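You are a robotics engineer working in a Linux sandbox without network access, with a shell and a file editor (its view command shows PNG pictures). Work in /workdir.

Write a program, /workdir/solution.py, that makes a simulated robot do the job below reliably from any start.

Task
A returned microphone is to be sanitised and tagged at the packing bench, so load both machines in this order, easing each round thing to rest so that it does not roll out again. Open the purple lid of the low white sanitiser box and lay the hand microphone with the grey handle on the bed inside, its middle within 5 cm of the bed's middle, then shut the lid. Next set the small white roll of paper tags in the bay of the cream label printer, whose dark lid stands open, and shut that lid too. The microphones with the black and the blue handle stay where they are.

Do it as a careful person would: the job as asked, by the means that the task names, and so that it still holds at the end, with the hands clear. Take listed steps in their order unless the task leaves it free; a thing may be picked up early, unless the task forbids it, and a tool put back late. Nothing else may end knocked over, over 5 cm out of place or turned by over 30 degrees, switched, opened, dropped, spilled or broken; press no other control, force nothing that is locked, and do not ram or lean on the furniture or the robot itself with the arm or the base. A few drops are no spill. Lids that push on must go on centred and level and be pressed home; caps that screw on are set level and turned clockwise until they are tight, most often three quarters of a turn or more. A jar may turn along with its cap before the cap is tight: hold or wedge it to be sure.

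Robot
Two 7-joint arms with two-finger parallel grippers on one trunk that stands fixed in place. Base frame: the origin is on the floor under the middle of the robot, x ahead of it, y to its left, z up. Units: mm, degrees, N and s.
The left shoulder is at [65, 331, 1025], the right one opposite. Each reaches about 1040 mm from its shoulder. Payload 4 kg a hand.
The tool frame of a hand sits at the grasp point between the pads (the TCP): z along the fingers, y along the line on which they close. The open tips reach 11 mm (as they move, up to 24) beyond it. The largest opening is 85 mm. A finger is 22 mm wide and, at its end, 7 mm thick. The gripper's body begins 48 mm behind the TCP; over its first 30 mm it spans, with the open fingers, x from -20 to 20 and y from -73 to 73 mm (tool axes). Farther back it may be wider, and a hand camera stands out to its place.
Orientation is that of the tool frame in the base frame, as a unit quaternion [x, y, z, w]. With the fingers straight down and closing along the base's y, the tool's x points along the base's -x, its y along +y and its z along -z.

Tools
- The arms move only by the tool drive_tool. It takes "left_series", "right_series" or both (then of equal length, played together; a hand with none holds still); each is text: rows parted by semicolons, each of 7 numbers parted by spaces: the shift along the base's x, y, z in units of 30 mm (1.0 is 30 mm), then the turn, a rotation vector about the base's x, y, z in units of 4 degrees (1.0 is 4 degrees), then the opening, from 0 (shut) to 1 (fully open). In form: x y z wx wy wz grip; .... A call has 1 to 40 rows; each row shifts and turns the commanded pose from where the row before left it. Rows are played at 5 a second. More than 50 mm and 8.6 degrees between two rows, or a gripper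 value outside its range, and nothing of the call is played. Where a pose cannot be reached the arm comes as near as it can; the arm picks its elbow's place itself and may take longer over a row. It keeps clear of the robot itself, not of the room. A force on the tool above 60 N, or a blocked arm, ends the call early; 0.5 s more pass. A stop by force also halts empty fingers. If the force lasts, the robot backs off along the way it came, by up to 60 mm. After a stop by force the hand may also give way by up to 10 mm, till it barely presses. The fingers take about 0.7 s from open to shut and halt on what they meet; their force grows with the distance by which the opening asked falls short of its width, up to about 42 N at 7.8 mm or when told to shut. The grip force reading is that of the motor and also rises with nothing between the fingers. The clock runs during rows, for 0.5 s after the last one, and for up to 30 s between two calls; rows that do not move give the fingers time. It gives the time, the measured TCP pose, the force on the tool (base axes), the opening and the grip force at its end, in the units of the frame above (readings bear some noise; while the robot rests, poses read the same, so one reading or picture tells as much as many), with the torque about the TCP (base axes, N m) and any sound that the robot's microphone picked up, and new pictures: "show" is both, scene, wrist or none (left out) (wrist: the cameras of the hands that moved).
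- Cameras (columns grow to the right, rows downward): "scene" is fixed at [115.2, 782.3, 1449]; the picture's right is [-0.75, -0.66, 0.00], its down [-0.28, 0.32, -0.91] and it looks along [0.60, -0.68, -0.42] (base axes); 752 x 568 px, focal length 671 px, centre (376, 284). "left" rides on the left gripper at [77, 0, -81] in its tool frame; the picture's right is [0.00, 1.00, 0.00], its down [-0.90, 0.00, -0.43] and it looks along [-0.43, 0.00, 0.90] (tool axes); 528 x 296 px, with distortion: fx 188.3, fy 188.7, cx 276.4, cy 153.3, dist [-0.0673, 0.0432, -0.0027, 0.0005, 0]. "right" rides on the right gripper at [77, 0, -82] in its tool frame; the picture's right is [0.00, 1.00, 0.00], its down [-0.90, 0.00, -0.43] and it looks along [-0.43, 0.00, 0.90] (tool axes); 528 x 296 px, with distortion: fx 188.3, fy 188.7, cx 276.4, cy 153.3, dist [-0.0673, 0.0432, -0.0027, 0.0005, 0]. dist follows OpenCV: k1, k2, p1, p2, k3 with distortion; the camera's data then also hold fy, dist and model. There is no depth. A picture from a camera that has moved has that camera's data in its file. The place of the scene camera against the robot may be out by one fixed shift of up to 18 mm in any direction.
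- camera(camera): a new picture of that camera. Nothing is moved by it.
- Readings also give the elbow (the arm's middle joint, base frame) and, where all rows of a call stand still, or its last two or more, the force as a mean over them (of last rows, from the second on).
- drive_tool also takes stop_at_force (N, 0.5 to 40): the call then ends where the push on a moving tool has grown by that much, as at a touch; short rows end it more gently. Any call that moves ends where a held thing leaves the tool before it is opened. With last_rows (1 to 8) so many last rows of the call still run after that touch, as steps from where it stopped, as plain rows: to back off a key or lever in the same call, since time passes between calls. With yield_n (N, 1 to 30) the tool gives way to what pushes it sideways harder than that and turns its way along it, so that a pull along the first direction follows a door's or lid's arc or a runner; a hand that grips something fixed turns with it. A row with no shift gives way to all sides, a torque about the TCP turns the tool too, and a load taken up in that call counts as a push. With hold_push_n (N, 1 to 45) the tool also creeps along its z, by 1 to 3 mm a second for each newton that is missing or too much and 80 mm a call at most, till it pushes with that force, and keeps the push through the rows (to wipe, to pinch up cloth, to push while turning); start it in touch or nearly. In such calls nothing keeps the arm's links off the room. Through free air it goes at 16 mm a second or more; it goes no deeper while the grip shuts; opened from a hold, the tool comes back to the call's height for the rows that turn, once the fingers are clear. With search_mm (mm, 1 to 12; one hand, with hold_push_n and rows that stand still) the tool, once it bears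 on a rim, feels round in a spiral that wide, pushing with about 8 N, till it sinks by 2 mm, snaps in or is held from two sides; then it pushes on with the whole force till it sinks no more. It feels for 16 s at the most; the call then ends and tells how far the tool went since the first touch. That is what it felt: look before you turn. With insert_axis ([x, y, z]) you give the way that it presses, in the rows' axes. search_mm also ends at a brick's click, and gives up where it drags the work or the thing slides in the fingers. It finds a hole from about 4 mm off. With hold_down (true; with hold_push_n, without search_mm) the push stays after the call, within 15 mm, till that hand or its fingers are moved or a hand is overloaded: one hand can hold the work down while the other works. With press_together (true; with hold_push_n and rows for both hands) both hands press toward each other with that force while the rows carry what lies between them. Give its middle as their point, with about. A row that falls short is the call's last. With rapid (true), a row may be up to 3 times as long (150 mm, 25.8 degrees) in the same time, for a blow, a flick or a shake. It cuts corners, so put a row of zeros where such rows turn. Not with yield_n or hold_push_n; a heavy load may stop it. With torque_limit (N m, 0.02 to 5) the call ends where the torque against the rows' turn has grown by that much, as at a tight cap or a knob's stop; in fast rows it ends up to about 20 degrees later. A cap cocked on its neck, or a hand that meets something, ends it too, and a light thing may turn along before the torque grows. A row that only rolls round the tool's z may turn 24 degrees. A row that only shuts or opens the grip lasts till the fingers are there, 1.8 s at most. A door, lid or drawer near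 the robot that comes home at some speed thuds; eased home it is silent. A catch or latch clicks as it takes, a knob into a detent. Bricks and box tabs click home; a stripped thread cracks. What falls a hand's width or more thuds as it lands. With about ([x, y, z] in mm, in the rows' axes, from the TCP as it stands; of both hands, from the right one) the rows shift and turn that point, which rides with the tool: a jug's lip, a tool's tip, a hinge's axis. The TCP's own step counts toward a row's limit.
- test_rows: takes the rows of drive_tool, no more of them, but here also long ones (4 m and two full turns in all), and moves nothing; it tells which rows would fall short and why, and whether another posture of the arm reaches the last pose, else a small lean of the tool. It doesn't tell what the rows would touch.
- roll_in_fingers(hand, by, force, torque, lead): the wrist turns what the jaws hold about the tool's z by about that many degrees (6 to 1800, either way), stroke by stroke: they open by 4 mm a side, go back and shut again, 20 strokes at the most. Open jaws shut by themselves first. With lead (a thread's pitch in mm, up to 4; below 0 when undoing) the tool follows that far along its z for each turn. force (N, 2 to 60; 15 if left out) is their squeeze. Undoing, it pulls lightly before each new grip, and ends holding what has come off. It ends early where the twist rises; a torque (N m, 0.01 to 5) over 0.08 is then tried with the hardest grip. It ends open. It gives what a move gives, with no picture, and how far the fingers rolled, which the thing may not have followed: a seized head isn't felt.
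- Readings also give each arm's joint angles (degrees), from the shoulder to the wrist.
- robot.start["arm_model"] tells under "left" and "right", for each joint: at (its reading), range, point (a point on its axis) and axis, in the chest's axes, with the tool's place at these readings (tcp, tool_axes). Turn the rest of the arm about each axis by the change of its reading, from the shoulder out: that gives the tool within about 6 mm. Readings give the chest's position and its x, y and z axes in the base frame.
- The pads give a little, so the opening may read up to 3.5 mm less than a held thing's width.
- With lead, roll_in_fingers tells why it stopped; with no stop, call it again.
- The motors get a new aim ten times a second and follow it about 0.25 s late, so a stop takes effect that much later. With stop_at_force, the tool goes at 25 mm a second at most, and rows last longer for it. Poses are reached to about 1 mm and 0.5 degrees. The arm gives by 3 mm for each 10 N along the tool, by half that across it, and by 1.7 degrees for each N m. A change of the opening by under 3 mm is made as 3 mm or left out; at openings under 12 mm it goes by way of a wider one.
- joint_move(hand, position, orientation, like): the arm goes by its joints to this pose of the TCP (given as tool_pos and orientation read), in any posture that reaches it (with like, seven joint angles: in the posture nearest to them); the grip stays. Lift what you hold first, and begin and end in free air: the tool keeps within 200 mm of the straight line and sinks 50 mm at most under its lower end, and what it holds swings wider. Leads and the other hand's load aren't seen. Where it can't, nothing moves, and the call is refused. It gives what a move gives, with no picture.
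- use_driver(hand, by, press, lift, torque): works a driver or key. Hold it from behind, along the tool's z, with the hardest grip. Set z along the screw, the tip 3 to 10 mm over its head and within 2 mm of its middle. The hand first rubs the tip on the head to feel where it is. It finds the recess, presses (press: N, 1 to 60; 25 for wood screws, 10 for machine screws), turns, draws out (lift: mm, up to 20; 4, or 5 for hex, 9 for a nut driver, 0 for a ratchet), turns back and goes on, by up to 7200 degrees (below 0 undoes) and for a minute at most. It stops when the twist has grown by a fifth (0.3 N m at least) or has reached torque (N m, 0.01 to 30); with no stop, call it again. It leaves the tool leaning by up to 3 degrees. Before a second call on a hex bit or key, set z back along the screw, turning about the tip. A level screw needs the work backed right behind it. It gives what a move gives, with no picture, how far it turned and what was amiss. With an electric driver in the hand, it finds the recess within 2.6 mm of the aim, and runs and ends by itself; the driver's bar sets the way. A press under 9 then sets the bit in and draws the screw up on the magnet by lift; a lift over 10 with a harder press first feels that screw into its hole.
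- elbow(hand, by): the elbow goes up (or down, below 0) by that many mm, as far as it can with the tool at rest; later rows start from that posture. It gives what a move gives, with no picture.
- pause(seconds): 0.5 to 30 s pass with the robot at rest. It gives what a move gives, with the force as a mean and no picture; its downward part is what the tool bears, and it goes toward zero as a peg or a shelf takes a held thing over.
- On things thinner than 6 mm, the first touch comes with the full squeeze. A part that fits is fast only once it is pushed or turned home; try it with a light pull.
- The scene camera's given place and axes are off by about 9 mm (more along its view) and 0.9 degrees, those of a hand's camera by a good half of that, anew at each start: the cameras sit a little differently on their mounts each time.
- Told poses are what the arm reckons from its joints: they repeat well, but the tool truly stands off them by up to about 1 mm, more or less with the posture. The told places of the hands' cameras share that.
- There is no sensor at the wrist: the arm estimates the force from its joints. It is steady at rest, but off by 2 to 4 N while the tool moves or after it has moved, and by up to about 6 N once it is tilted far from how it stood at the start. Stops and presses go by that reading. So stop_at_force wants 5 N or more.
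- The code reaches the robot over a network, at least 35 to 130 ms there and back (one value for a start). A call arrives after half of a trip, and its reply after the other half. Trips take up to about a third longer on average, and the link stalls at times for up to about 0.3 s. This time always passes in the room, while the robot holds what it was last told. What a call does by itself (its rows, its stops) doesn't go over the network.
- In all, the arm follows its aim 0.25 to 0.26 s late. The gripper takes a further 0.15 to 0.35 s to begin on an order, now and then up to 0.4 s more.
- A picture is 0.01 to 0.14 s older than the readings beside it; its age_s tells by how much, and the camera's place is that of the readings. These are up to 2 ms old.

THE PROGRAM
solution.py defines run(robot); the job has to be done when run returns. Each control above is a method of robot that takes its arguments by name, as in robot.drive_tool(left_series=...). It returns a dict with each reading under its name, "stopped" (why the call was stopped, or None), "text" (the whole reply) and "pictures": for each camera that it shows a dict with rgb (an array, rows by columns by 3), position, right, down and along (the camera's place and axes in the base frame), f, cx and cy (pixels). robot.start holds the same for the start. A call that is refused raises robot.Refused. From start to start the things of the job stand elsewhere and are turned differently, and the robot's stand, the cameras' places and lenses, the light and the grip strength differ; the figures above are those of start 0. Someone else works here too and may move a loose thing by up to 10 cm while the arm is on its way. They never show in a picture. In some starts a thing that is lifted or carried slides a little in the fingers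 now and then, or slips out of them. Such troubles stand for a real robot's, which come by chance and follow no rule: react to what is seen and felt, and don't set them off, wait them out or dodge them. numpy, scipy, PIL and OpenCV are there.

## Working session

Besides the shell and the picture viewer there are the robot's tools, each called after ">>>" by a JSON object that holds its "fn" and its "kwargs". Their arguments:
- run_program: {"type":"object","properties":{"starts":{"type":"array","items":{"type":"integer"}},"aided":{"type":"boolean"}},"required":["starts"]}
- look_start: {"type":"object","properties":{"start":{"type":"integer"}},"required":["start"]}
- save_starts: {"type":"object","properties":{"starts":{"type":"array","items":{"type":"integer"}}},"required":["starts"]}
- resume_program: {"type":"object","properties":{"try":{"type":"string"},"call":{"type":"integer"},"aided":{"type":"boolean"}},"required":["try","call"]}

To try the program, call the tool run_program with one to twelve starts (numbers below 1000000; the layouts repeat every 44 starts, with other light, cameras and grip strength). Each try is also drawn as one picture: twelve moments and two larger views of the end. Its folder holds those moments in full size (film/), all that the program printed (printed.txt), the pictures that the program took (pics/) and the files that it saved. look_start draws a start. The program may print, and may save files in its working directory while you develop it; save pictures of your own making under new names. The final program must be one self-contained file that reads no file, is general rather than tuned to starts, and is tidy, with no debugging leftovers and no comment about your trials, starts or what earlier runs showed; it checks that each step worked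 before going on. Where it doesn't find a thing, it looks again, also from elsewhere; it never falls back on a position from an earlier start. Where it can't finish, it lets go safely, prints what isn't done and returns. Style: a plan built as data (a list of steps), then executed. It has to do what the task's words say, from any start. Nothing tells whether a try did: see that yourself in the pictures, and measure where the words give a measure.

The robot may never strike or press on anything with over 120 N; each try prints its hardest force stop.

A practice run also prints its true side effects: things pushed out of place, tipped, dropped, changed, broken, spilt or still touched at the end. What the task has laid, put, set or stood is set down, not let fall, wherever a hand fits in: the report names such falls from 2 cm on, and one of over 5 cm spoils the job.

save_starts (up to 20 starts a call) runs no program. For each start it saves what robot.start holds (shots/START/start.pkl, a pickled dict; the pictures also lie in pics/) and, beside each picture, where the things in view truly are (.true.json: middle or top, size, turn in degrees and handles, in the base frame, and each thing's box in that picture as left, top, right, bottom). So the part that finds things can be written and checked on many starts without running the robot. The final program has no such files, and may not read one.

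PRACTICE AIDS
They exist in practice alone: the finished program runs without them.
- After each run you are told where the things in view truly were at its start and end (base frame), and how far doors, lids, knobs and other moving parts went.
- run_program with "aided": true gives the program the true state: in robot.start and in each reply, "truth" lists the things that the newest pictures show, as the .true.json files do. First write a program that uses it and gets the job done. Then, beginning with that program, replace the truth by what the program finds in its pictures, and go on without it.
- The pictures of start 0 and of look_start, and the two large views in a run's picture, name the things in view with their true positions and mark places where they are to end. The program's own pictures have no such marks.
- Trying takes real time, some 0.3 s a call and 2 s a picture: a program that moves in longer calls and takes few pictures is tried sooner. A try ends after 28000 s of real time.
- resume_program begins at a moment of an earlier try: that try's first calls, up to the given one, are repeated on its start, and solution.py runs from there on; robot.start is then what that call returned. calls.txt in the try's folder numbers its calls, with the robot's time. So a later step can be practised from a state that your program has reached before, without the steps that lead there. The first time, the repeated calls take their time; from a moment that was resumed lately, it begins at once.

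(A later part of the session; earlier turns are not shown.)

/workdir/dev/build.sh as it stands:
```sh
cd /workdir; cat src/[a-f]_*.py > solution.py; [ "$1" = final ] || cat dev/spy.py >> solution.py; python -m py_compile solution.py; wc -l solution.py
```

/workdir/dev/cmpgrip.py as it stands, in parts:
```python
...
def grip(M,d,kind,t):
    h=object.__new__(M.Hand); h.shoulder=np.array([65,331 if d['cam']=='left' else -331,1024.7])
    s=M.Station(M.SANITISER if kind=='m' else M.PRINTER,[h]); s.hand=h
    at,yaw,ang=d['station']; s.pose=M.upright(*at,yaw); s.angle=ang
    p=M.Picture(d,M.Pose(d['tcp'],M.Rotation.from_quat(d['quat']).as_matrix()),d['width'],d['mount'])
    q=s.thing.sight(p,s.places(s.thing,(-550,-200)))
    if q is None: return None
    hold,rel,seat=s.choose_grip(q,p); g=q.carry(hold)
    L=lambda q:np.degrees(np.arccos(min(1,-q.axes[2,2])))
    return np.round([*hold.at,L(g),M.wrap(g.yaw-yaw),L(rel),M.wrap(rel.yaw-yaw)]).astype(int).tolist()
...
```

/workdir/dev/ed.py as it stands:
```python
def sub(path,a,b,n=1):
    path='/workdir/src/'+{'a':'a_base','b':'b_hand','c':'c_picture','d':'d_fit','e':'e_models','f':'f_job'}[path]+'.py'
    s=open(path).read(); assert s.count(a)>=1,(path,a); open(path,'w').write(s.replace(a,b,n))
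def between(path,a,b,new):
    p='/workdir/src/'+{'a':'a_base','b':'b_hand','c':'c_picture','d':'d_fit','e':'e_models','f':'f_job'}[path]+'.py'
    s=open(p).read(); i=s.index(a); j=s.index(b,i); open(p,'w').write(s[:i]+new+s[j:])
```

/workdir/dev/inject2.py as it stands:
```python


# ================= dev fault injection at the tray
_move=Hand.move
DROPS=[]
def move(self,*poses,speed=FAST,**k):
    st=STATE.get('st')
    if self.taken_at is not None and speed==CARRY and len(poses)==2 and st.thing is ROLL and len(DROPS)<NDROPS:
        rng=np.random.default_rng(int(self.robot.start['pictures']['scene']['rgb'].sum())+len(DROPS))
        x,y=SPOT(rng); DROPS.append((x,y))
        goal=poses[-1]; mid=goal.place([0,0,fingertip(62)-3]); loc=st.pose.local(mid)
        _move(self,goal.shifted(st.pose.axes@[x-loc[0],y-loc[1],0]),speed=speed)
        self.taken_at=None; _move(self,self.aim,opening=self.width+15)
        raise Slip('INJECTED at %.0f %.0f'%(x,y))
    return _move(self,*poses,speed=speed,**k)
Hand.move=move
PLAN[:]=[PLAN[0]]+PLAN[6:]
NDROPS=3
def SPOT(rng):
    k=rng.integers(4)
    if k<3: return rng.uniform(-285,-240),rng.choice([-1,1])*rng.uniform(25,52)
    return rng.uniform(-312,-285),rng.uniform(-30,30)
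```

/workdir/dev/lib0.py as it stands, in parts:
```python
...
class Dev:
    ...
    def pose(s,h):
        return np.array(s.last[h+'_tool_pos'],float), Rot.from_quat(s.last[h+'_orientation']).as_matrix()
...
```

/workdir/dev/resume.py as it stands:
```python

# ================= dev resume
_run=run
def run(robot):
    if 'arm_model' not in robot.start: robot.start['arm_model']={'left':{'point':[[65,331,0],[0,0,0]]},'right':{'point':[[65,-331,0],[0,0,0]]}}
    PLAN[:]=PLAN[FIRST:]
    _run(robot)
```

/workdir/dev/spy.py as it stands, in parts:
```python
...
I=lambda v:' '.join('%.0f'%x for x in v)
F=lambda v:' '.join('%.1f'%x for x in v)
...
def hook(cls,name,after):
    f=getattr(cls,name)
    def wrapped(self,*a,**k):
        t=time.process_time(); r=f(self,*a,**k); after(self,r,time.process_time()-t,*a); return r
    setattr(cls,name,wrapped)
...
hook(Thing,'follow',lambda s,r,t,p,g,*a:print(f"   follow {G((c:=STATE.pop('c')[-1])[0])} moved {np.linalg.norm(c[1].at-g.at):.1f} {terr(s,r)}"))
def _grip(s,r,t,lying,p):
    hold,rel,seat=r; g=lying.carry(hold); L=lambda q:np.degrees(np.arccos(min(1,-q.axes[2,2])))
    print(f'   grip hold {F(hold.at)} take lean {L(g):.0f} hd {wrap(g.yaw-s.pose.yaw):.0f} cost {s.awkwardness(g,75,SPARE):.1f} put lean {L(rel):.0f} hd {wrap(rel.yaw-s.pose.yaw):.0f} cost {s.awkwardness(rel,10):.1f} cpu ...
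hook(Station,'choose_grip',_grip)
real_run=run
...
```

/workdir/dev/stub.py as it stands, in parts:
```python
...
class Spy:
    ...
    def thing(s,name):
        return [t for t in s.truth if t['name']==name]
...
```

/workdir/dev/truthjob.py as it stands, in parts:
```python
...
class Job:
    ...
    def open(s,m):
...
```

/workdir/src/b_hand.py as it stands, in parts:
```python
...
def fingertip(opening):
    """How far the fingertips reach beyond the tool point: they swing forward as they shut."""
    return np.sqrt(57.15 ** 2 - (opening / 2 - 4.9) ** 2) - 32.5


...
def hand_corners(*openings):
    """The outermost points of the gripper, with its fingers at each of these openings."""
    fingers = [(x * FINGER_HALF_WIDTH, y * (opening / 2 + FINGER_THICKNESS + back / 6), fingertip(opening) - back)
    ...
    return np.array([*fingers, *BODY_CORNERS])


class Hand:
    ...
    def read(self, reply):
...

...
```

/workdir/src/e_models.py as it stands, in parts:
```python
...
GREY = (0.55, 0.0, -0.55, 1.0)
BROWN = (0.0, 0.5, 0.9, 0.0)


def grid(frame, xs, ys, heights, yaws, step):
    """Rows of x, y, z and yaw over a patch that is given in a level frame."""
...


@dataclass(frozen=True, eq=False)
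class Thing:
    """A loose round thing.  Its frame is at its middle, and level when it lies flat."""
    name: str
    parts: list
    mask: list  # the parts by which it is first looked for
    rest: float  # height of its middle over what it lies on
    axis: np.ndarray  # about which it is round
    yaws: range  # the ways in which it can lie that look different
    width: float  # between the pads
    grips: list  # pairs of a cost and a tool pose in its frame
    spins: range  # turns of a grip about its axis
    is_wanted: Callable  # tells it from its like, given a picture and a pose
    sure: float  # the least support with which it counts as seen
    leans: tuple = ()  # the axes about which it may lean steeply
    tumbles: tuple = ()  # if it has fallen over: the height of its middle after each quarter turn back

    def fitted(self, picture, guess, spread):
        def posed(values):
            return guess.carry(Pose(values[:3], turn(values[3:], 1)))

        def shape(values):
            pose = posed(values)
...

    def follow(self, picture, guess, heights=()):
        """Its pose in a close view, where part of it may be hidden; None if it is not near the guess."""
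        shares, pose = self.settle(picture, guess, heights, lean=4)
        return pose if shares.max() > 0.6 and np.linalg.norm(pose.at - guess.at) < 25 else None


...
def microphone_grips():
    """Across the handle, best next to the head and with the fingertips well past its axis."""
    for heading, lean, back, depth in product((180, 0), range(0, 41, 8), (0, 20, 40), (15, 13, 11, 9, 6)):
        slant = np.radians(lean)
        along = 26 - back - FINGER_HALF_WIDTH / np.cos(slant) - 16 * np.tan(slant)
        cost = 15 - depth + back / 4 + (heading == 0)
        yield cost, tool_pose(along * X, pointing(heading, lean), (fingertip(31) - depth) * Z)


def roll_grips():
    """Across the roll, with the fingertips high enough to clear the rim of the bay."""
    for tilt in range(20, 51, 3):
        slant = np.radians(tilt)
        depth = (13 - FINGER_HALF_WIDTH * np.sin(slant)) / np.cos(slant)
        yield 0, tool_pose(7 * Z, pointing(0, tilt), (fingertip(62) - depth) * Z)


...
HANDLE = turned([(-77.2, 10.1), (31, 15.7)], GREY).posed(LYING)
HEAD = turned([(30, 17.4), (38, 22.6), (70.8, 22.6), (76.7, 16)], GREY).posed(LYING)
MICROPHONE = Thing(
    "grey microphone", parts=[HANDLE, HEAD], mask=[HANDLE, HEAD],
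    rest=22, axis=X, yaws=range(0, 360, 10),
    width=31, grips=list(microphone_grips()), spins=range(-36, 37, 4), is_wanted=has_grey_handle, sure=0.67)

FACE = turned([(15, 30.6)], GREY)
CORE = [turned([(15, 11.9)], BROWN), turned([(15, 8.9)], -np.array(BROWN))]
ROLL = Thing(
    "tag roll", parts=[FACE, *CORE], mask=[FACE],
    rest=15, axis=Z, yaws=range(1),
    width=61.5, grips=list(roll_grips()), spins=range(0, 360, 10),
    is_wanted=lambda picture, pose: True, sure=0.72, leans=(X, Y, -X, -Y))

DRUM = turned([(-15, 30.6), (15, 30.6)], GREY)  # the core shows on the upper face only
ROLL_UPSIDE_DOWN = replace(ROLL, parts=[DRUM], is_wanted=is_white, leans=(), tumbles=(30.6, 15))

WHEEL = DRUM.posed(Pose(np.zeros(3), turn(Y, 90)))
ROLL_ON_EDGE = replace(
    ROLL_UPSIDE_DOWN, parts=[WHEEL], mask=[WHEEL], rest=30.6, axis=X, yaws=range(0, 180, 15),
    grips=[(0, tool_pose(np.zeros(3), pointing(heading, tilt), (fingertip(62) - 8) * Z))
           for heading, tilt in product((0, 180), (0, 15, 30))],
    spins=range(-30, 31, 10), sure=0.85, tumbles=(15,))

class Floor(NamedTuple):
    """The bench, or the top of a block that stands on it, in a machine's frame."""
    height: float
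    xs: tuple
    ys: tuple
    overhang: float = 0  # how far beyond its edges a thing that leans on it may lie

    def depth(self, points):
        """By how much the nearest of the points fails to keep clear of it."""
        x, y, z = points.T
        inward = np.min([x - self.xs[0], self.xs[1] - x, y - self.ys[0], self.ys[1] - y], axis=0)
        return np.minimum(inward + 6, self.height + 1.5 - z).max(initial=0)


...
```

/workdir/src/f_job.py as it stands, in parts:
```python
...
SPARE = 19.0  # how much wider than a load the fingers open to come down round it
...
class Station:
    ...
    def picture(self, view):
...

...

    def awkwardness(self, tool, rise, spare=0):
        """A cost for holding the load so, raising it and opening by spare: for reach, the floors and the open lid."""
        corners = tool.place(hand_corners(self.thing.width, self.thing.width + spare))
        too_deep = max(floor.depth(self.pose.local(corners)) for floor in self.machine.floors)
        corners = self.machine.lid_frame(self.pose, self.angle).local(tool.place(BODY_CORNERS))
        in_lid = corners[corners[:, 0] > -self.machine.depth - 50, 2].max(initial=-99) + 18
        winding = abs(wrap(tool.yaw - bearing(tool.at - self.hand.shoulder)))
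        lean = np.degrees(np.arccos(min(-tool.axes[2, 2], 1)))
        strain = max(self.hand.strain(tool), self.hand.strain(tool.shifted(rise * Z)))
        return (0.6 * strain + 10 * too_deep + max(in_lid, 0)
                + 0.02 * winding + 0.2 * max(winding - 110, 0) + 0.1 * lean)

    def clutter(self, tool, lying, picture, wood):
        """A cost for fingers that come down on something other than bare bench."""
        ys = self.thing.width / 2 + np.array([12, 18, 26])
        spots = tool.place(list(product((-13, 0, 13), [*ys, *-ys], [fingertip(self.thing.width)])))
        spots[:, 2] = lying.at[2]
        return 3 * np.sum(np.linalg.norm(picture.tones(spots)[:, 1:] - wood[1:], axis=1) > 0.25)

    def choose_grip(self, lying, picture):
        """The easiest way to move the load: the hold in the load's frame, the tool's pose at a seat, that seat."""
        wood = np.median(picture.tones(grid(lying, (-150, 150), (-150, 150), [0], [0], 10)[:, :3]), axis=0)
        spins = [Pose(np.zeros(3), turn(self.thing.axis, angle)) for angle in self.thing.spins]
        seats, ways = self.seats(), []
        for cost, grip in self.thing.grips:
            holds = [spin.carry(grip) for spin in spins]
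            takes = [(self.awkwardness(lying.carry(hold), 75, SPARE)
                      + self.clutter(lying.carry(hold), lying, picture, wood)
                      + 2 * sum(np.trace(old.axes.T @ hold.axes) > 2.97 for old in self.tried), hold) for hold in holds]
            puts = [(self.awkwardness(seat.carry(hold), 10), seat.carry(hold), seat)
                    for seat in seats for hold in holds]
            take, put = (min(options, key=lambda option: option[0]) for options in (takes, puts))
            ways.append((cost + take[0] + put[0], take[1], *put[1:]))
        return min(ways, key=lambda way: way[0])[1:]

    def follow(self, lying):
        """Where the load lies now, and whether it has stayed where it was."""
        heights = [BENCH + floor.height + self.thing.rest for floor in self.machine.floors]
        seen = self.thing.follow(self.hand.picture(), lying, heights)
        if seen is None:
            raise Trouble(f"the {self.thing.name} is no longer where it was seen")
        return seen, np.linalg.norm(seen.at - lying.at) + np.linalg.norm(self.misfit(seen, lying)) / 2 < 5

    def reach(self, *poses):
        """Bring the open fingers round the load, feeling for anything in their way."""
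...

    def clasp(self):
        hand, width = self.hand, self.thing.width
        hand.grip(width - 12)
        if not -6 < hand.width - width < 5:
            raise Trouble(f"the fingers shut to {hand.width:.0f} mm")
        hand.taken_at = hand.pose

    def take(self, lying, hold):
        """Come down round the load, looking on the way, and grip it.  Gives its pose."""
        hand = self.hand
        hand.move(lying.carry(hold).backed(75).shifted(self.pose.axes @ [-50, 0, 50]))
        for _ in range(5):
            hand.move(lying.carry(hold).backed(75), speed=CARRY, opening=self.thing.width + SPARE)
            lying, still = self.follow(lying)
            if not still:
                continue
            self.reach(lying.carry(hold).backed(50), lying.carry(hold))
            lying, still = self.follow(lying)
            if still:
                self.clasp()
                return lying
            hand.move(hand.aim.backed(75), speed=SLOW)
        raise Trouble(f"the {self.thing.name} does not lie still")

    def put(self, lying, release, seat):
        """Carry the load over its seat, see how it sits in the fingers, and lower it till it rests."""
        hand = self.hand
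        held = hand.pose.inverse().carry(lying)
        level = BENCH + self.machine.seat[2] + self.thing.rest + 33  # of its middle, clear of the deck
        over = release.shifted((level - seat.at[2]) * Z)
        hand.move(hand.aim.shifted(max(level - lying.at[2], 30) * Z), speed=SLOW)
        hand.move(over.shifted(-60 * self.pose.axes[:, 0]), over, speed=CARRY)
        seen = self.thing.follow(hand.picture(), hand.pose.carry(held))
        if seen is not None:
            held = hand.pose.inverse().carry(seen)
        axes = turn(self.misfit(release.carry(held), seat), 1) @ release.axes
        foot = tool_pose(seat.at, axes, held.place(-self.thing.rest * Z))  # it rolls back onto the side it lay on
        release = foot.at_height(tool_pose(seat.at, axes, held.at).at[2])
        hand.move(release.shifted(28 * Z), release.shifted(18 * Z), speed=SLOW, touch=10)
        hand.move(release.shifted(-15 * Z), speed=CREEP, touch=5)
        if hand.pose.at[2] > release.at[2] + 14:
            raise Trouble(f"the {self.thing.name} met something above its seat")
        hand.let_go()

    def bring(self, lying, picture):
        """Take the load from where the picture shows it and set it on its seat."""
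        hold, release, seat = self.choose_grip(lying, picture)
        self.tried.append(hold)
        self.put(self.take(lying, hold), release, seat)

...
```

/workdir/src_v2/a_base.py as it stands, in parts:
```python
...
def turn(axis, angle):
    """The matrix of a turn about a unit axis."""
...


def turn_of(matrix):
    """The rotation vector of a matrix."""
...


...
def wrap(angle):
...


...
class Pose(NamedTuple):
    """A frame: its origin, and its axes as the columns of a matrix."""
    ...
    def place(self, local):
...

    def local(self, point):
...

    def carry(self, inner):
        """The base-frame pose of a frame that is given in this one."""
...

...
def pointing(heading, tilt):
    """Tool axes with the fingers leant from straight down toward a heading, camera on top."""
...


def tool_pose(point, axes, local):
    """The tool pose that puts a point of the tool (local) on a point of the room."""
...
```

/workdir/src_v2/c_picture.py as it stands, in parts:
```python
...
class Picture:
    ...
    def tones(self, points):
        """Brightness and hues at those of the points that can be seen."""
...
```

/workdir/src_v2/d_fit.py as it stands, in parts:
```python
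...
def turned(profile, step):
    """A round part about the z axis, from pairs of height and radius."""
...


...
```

```bash
cd /workdir; python - <<'EOF'
exec(open('dev/ed.py').read())
# ---- models
sub('e','''@dataclass(frozen=True, eq=False)
class Thing:''','''class Grip(NamedTuple):
    """A way to hold a thing: the tool's pose in the thing's frame, the width between the pads, and a cost."""
    pose: Pose
    width: float
    cost: float = 0


@dataclass(frozen=True, eq=False)
class Thing:''')
sub('e','''    width: float  # between the pads
    grips: list  # pairs of a cost and a tool pose in its frame
''','''    grips: list
''')
sub('e','''    leans: tuple = ()''','''    keel: float = 0  # its radius, if it rolls back onto the side it lay on
    leans: tuple = ()''')
sub('e','''        yield cost, tool_pose(along * X, pointing(heading, lean), (fingertip(31) - depth) * Z)''',
'''        yield Grip(tool_pose(along * X, pointing(heading, lean), (fingertip(HANDLE_WIDTH) - depth) * Z),
                   HANDLE_WIDTH, cost)''')
sub('e','''        yield 0, tool_pose(7 * Z, pointing(0, tilt), (fingertip(62) - depth) * Z)
''','''        yield Grip(tool_pose(7 * Z, pointing(0, tilt), (fingertip(ROLL_WIDTH) - depth) * Z), ROLL_WIDTH)


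def wheel_grips():
    """For a roll that stands on its edge: across it, or else by its faces."""
    across = [(pointing(heading, tilt), ROLL_WIDTH, 0) for heading, tilt in product((0, 180), (0, 15, 30))]
    by_faces = [(pointing(heading, 0), ROLL_HEIGHT, 2) for heading in (90, -90)]
    for axes, width, cost in across + by_faces:
        yield Grip(tool_pose(np.zeros(3), axes, (fingertip(width) - 8) * Z), width, cost)
''')
sub('e','''BROWN = (0.0, 0.5, 0.9, 0.0)
''','''BROWN = (0.0, 0.5, 0.9, 0.0)
HANDLE_WIDTH, ROLL_WIDTH, ROLL_HEIGHT = 31.0, 61.5, 30.0
''')
between('e','MICROPHONE = Thing(','class Floor','''MICROPHONE = Thing(
    "grey microphone", parts=[HANDLE, HEAD], mask=[HANDLE, HEAD], rest=22, axis=X, yaws=range(0, 360, 10),
    grips=list(microphone_grips()), spins=range(-36, 37, 4), is_wanted=has_grey_handle, sure=0.67, keel=22)

FACE = turned([(15, 30.6)], GREY)
CORE = [turned([(15, 11.9)], BROWN), turned([(15, 8.9)], -np.array(BROWN))]
ROLL = Thing(
    "tag roll", parts=[FACE, *CORE], mask=[FACE], rest=15, axis=Z, yaws=range(1),
    grips=list(roll_grips()), spins=range(0, 360, 10), is_wanted=lambda picture, pose: True, sure=0.72,
    leans=(X, Y, -X, -Y))

DRUM = turned([(-15, 30.6), (15, 30.6)], GREY)  # the core shows on the upper face only
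ROLL_UPSIDE_DOWN = replace(ROLL, parts=[DRUM], is_wanted=is_white, sure=0.83, leans=(), tumbles=(30.6, 15))

WHEEL = DRUM.posed(Pose(np.zeros(3), turn(Y, 90)))
ROLL_ON_EDGE = replace(
    ROLL_UPSIDE_DOWN, parts=[WHEEL], mask=[WHEEL], rest=30.6, axis=X, yaws=range(0, 180, 15),
    grips=list(wheel_grips()), spins=range(-30, 31, 10), tumbles=(15,))


''')
# ---- job
between('f','    def awkwardness(','        too_deep =','''    def awkwardness(self, tool, openings, rise):
        """A cost for the tool's standing so, and rising from there: for reach, the floors and the open lid."""
        corners = tool.place(hand_corners(*openings))
''')
between('f','    def clutter(','    def follow(','''    def choose_grip(self, lying, picture):
        """The easiest way to move the load: the grip on it, the tool's pose at a seat, and that seat."""
        wood = np.median(picture.tones(grid(lying, (-150, 150), (-150, 150), [0], [0], 10)[:, :3]), axis=0)

        def taking(grip):
            """Least where the fingers come down on bare bench, in a way that has not been tried."""
            tool, ys = lying.carry(grip.pose), grip.width / 2 + np.array([12, 18, 26])
            spots = tool.place(list(product((-13, 0, 13), [*ys, *-ys], [fingertip(grip.width)])))
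            spots[:, 2] = lying.at[2]
            clutter = np.sum(np.linalg.norm(picture.tones(spots)[:, 1:] - wood[1:], axis=1) > 0.25)
            repeats = sum(np.linalg.norm(turn_of(old.axes.T @ grip.pose.axes)) < 15 for old in self.tried)
            return self.awkwardness(tool, (grip.width, grip.width + SPARE), 75) + 3 * clutter + 3 * repeats

        spins = [Pose(np.zeros(3), turn(self.thing.axis, angle)) for angle in self.thing.spins]
        seats, ways = self.seats(), []
        for grip in self.thing.grips:
            spun = [grip._replace(pose=spin.carry(grip.pose)) for spin in spins]
            takes = [(taking(hold), hold) for hold in spun]
            puts = [(self.awkwardness(seat.carry(hold.pose), (grip.width,), 10), seat.carry(hold.pose), seat)
                    for seat, hold in product(seats, spun)]
            take, put = (min(options, key=lambda option: option[0]) for options in (takes, puts))
            ways.append((grip.cost + take[0] + put[0], take[1], *put[1:]))
        return min(ways, key=lambda way: way[0])[1:]

''')
sub('f','''    def clasp(self):
        hand, width = self.hand, self.thing.width
''','''    def clasp(self, width):
        hand = self.hand
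''')
sub('f','''    def take(self, lying, hold):
        """Come down round the load, looking on the way, and grip it.  Gives its pose."""
        hand = self.hand
''','''    def take(self, lying, grip):
        """Come down round the load, looking on the way, and grip it.  Gives its pose."""
        hand, hold = self.hand, grip.pose
''')
sub('f','opening=self.thing.width + SPARE','opening=grip.width + SPARE')
sub('f','''                self.clasp()
                return lying''','''                self.clasp(grip.width)
                return lying''')
sub('f','''        foot = tool_pose(seat.at, axes, held.place(-self.thing.rest * Z))  # it rolls back onto the side it lay on
''','''        foot = tool_pose(seat.at, axes, held.place(-self.thing.keel * Z))
''')
sub('f','''        hold, release, seat = self.choose_grip(lying, picture)
        self.tried.append(hold)
        self.put(self.take(lying, hold), release, seat)''','''        grip, release, seat = self.choose_grip(lying, picture)
        self.tried.append(grip.pose)
        self.put(self.take(lying, grip), release, seat)''')
sub('f','hand, width = self.hand, self.thing.width\n        start','hand, width = self.hand, ROLL_WIDTH\n        start')
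sub('f','''            self.clasp()
            hand.move(tool(aloft''','''            self.clasp(width)
            hand.move(tool(aloft''')
s=open('dev/spy.py').read()
i=s.index('def _grip('); j=s.index("hook(Station,'choose_grip'")
s=s[:i]+'''def _grip(s,r,t,lying,p):
    gr,rel,seat=r; hold=gr.pose; g=lying.carry(hold); L=lambda q:np.degrees(np.arccos(min(1,-q.axes[2,2])))
    print(f'   grip hold {F(hold.at)} w {gr.width} at {I(s.pose.local(lying.at))} take lean {L(g):.0f} hd {wrap(g.yaw-s.pose.yaw):.0f} cost {s.awkwardness(g,(gr.width,gr.width+SPARE),75):.1f} put lean {L(rel):.0f} hd {wrap(rel.yaw-s.pose.yaw):.0f} cost {s.awkwardness(rel,(gr.width,),10):.1f} cpu {t:.1f}')
'''+s[j:]
open('dev/spy.py','w').write(s)
s=open('dev/cmpgrip.py').read()
s=s.replace("hold,rel,seat=s.choose_grip(q,p); g=","hold,rel,seat=s.choose_grip(q,p); hold=getattr(hold,'pose',hold); g=")
open('dev/cmpgrip.py','w').write(s)
EOF
sh dev/build.sh; cd dev; (OMP_NUM_THREADS=1 python cmpgrip.py 0 & OMP_NUM_THREADS=1 python cmpgrip.py 1; wait); grep -n "INJECTED" -A8 ../runs/024_start93/log.txt | cut -c1-120 | head -12
```

```text
1167 solution.py
40 compared
45 compared
38:Could not set the tag roll in the bay: INJECTED at -280 29.
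39-#38 t70 ld withdraw.let_go.grip p 572.3 373.7 1004.8 F 2 0 0 w 85.1 0 j 32 19 54 105 -38 44 46 el 185 261 1421  
40-#39 t71 ld withdraw.let_go p 550.5 376.6 1049.7 F -1 -1 0 w 85.1 0 j 39 13 60 103 -29 49 40 el 143 273 1433  
41-#40 t74 ld withdraw p 420.7 250.1 1199.7 F -0 2 1 w 85.1 0 j 29 -25 -4 120 39 42 -52 el -94 421 1405  
42-#41 t76 lj withdraw.unwind p 420.1 249.7 1200.1 F -0 1 -1 w 85.1 0 j 5 -27 -15 120 19 36 -32 el -129 353 1400  
43-#42 t76 rd withdraw p 419.9 -249.9 1200.4 F 1 2 -2 w 85.1 0 j 5 -27 -14 120 18 35 -31 el -131 -352 1399  
44-#43 t77 rj withdraw.unwind p 420.1 -250.4 1200.1 F -0 1 -0 w 85.1 0 j 4 -27 -15 120 18 35 -31 el -131 -350 1399  
45-#44 t80 ld right_load.search p 487.1 245.9 1128.7 F -3 2 2 w 85.1 0 j -0 11 -34 86 31 80 -82 el 138 337 1438  
46-#46 pic 10 left right_load.search
```

```bash
cd /workdir; sh dev/build.sh; cat dev/resume.py >> solution.py; echo "FIRST=6" >> solution.py
```

```text
1167 solution.py
```

>>> {"fn": "resume_program", "kwargs": {"try": "024_start93", "call": 43, "aided": true}}

```text
start 93: the program ran to its end; ended at 364 s after 148 calls; force stops 0; side effects: none; picture: runs/025_start93/film.png
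truly, at the start (base frame, mm): microphone sanitiser lid middle [367.0, 876.0, 966.0], turned to -0.0 degrees (shut 0.0, open 100.0); hand microphone middle [227.0, 686.0, 902.0], turned -44.0 degrees; tag roll middle [430.0, 346.0, 895.0], turned 34.0 degrees; label printer roll bay top [764.0, 509.0, 942.0], turned -45.0 degrees; label printer lid middle [825.0, 570.0, 992.0], turned to 100.0 degrees (shut 0.0, open 100.0); field recorder  switch middle [360.0, 515.0, 919.0], turned to -7.0 degrees (shut -7.0, open 7.0); field recorder record key middle [410.0, 474.0, 917.0], slid to -0.0 (shut 0.0, open 3.0); field recorder battery lid middle [465.0, 568.0, 936.0], turned to -0.0 degrees (shut 0.0, open 100.0); battery pack middle [325.0, 382.0, 890.0], turned -35.0 degrees; battery pack middle [248.0, 460.0, 890.0], turned -45.0 degrees; field recorder middle [450.0, 550.0, 904.0], turned -41.0 degrees; microphone sanitiser start key middle [336.0, 746.0, 922.0], slid to -0.0 (shut 0.0, open 3.0); label printer power switch middle [640.0, 463.0, 944.0], turned to -7.0 degrees (shut -7.0, open 7.0); uncrimped badge middle [587.0, 134.0, 883.0], turned -45.0 degrees; hand microphone middle [120.0, 672.0, 902.0], turned -40.0 degrees; hand microphone middle [77.0, 616.0, 902.0], turned -35.0 degrees
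truly, at the end (base frame, mm): microphone sanitiser lid middle [367.0, 876.0, 966.0], turned to -0.0 degrees (shut 0.0, open 100.0); hand microphone middle [227.0, 686.0, 902.0], turned -44.0 degrees; label printer roll bay top [765.0, 509.0, 942.0], turned -46.0 degrees; label printer lid middle [763.0, 506.0, 971.0], turned to -0.0 degrees (shut 0.0, open 100.0); battery pack middle [325.0, 382.0, 890.0], turned -35.0 degrees; field recorder record key middle [410.0, 474.0, 917.0], slid to -0.0 (shut 0.0, open 3.0); uncrimped badge middle [587.0, 134.0, 883.0], turned -45.0 degrees; field recorder  switch middle [360.0, 515.0, 919.0], turned to -7.0 degrees (shut -7.0, open 7.0); label printer power switch middle [641.0, 464.0, 944.0], turned to -7.0 degrees (shut -7.0, open 7.0); label printer print key middle [686.0, 403.0, 942.0], slid to -0.0 (shut 0.0, open 3.0); battery pack middle [248.0, 460.0, 890.0], turned -45.0 degrees; field recorder battery lid middle [465.0, 568.0, 936.0], turned to -0.0 degrees (shut 0.0, open 100.0); uncrimped badge middle [636.0, 85.0, 883.0], turned -45.0 degrees; field recorder middle [450.0, 550.0, 904.0], turned -41.0 degrees; badge press lever middle [833.0, 239.0, 1120.0], turned to -42.0 degrees (shut -42.0, open 0.0)
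truly, parts that move: microphone sanitiser lid turns from 0 (shut) to 100 (open) degrees: -0 at the start, -0 to -0 on the way, -0 at the end; label printer lid turns from 0 (shut) to 100 (open) degrees: 100 at the start, -0 to 100 on the way, -0 at the end; field recorder  switch turns from -7 (shut) to 7 (open) degrees: -7 at the start, -7 to -7 on the way, -7 at the end; field recorder record key slides from 0 (shut) to 3 (open) mm: -0 at the start, -0 to -0 on the way, -0 at the end; field recorder battery lid turns from 0 (shut) to 100 (open) degrees: -0 at the start, -0 to -0 on the way, -0 at the end; microphone sanitiser start key slides from 0 (shut) to 3 (open) mm: -0 at the start, -0 to -0 on the way, -0 at the end; label printer power switch turns from -7 (shut) to 7 (open) degrees: -7 at the start, -7 to -7 on the way, -7 at the end; label printer print key slides from 0 (shut) to 3 (open) mm: -0 at the start, -0 to -0 on the way, -0 at the end
Could not see that the tag roll lies the right way up: the tag roll is no longer where it was seen.
Both machines are loaded and shut.
```

```bash
cd /workdir; grep -h "Could\|grip hold\|sight at\|follow \|reach\|clasp" runs/025_start93/log.txt | cut -c1-175 | head -30; sh dev/build.sh; cat dev/inject2.py >> solution.py
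```

```text
   sight at 581.6 420.5 910.6 yaw 129 tilt 0 ERR -2.0 -1.7 -0.4 yaw 0 true tilt 90 T1 cpu 1.1 | 0.90(582 421 911) 0.69(609 353 901) 0.68(677 355 973) 0.67(629 373 911)
   grip hold 0.0 0.0 15.8 w 30.0 at -244 60 31 take lean 0 hd -5 cost 23.9 put lean 0 hd 0 cost 1.0 cpu 0.0
   follow 0.72 moved 5.5 at 576.9 423.4 910.6 yaw 130 tilt 0 ERR 3.2 0.1 -0.4 yaw 0 true tilt 90
   follow 0.72 moved 0.4 at 576.5 423.3 910.6 yaw 130 tilt 0 ERR 3.4 0.5 -0.4 yaw 0 true tilt 90
#47 t169 ld bring.take.reach p 576.7 423.7 925.3 F 0 0 1 w 49.2 0 j -17 36 -12 80 8 65 -35 el 292 408 1367  
   follow 0.60 moved 1.1 None true [([579.0, 421.0, 911.0], 40.0, 90)]
Could not see that the tag roll lies the right way up: the tag roll is no longer where it was seen.
   sight at 581.2 420.5 910.6 yaw 129 tilt 0 ERR -1.8 -1.3 -0.4 yaw 0 true tilt 90 T1 cpu 0.9 | 0.93(581 420 911) 0.81(609 353 897) 0.70(676 354 973) 0.66(629 373 911)
   grip hold 0.0 0.0 15.8 w 30.0 at -245 61 31 take lean 0 hd -5 cost 23.9 put lean 0 hd 0 cost 1.0 cpu 0.0
   follow 0.71 moved 5.2 at 576.9 423.4 910.6 yaw 130 tilt 0 ERR 3.2 0.1 -0.4 yaw 0 true tilt 90
   follow 0.72 moved 0.3 at 576.7 423.1 910.6 yaw 130 tilt 0 ERR 3.1 0.4 -0.4 yaw 0 true tilt 90
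#84 t244 ld bring.take.reach p 576.2 423.1 926.1 F 0 -2 1 w 49.2 0 j -21 36 -18 80 12 65 -38 el 289 424 1365  
   follow 0.66 moved 1.6 at 575.6 424.2 910.6 yaw 129 tilt 0 ERR 4.7 0.7 -0.4 yaw 0 true tilt 90
#87 t247 ld take.clasp.grip p 576.2 423.0 926.5 F 0 -2 1 w 30.0 35 j -21 36 -18 80 12 65 -38 el 288 424 1365  
   follow 0.97 moved 3.1 at 516.2 280.8 1006.6 yaw 130 tilt 0 ERR 4.7 -0.3 1.6 yaw 0 true tilt 90
#97 t270 ld right_load.tumble.reach p 508.1 286.5 918.4 F 2 2 2 w 81.1 0 j -73 56 -71 131 -5 -0 77 el 152 661 1268  
#98 t271 ld tumble.clasp.grip p 508.1 286.5 918.5 F 1 2 2 w 61.9 35 j -73 56 -71 131 -5 0 77 el 152 661 1268  
   sight at 507.9 287.1 895.0 yaw 44 tilt 0 ERR 1.4 1.6 0.0 yaw 0 true tilt 0 T0 cpu 1.0 | 1.00(508 287 895) 0.46(408 485 895) 0.32(427 467 895) 0.32(621 364 921)
   sight at 507.9 287.1 895.0 yaw 44 tilt 0 ERR 1.4 1.6 0.0 yaw 0 true tilt 0 T0 cpu 1.0 | 1.00(508 287 895) 0.47(428 467 895) 0.46(340 235 898) 0.37(453 490 895)
   grip hold -2.6 3.1 15.4 w 61.5 at -390 15 15 take lean 26 hd -50 cost 2.6 put lean 26 hd -50 cost 3.1 cpu 0.1
   follow 1.00 1.00 1.00 moved 1.0 at 506.9 287.5 895.0 yaw 44 tilt 0 ERR 0.9 2.5 -0.0 yaw 0 true tilt 0
#114 t298 ld bring.take.reach p 501.8 288.6 909.5 F -1 -0 1 w 80.8 0 j 8 15 4 125 -8 14 10 el 169 320 1431  
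   follow 1.00 1.00 1.00 moved 1.1 at 507.7 288.1 895.0 yaw 44 tilt 0 ERR 2.0 2.4 -0.0 yaw 0 true tilt 0
#117 t301 ld take.clasp.grip p 502.8 288.4 909.8 F -0 1 0 w 61.6 35 j 8 15 4 125 -8 14 10 el 170 320 1431  
   follow 0.82 1.00 1.00 moved 2.8 at 764.8 515.0 989.0 yaw 44 tilt 3 ERR 3.3 3.8 -1.0 yaw 0 true tilt 1
   sight at 761.6 509.2 957.0 yaw 44 tilt 0 ERR -0.2 1.8 -0.0 yaw 0 true tilt 0 T0 cpu 1.0 | 0.90(762 509 957) 0.35(610 748 895) 0.33(871 251 885) 0.31(597 685 905)
   sight at 762.6 508.3 957.0 yaw 43 tilt 0 ERR -1.5 1.9 0.0 yaw 0 true tilt 0 T0 cpu 1.0 | 0.82(763 508 957) 0.42(874 260 884) 0.31(606 756 895) 0.29(605 673 895)
1167 solution.py
```

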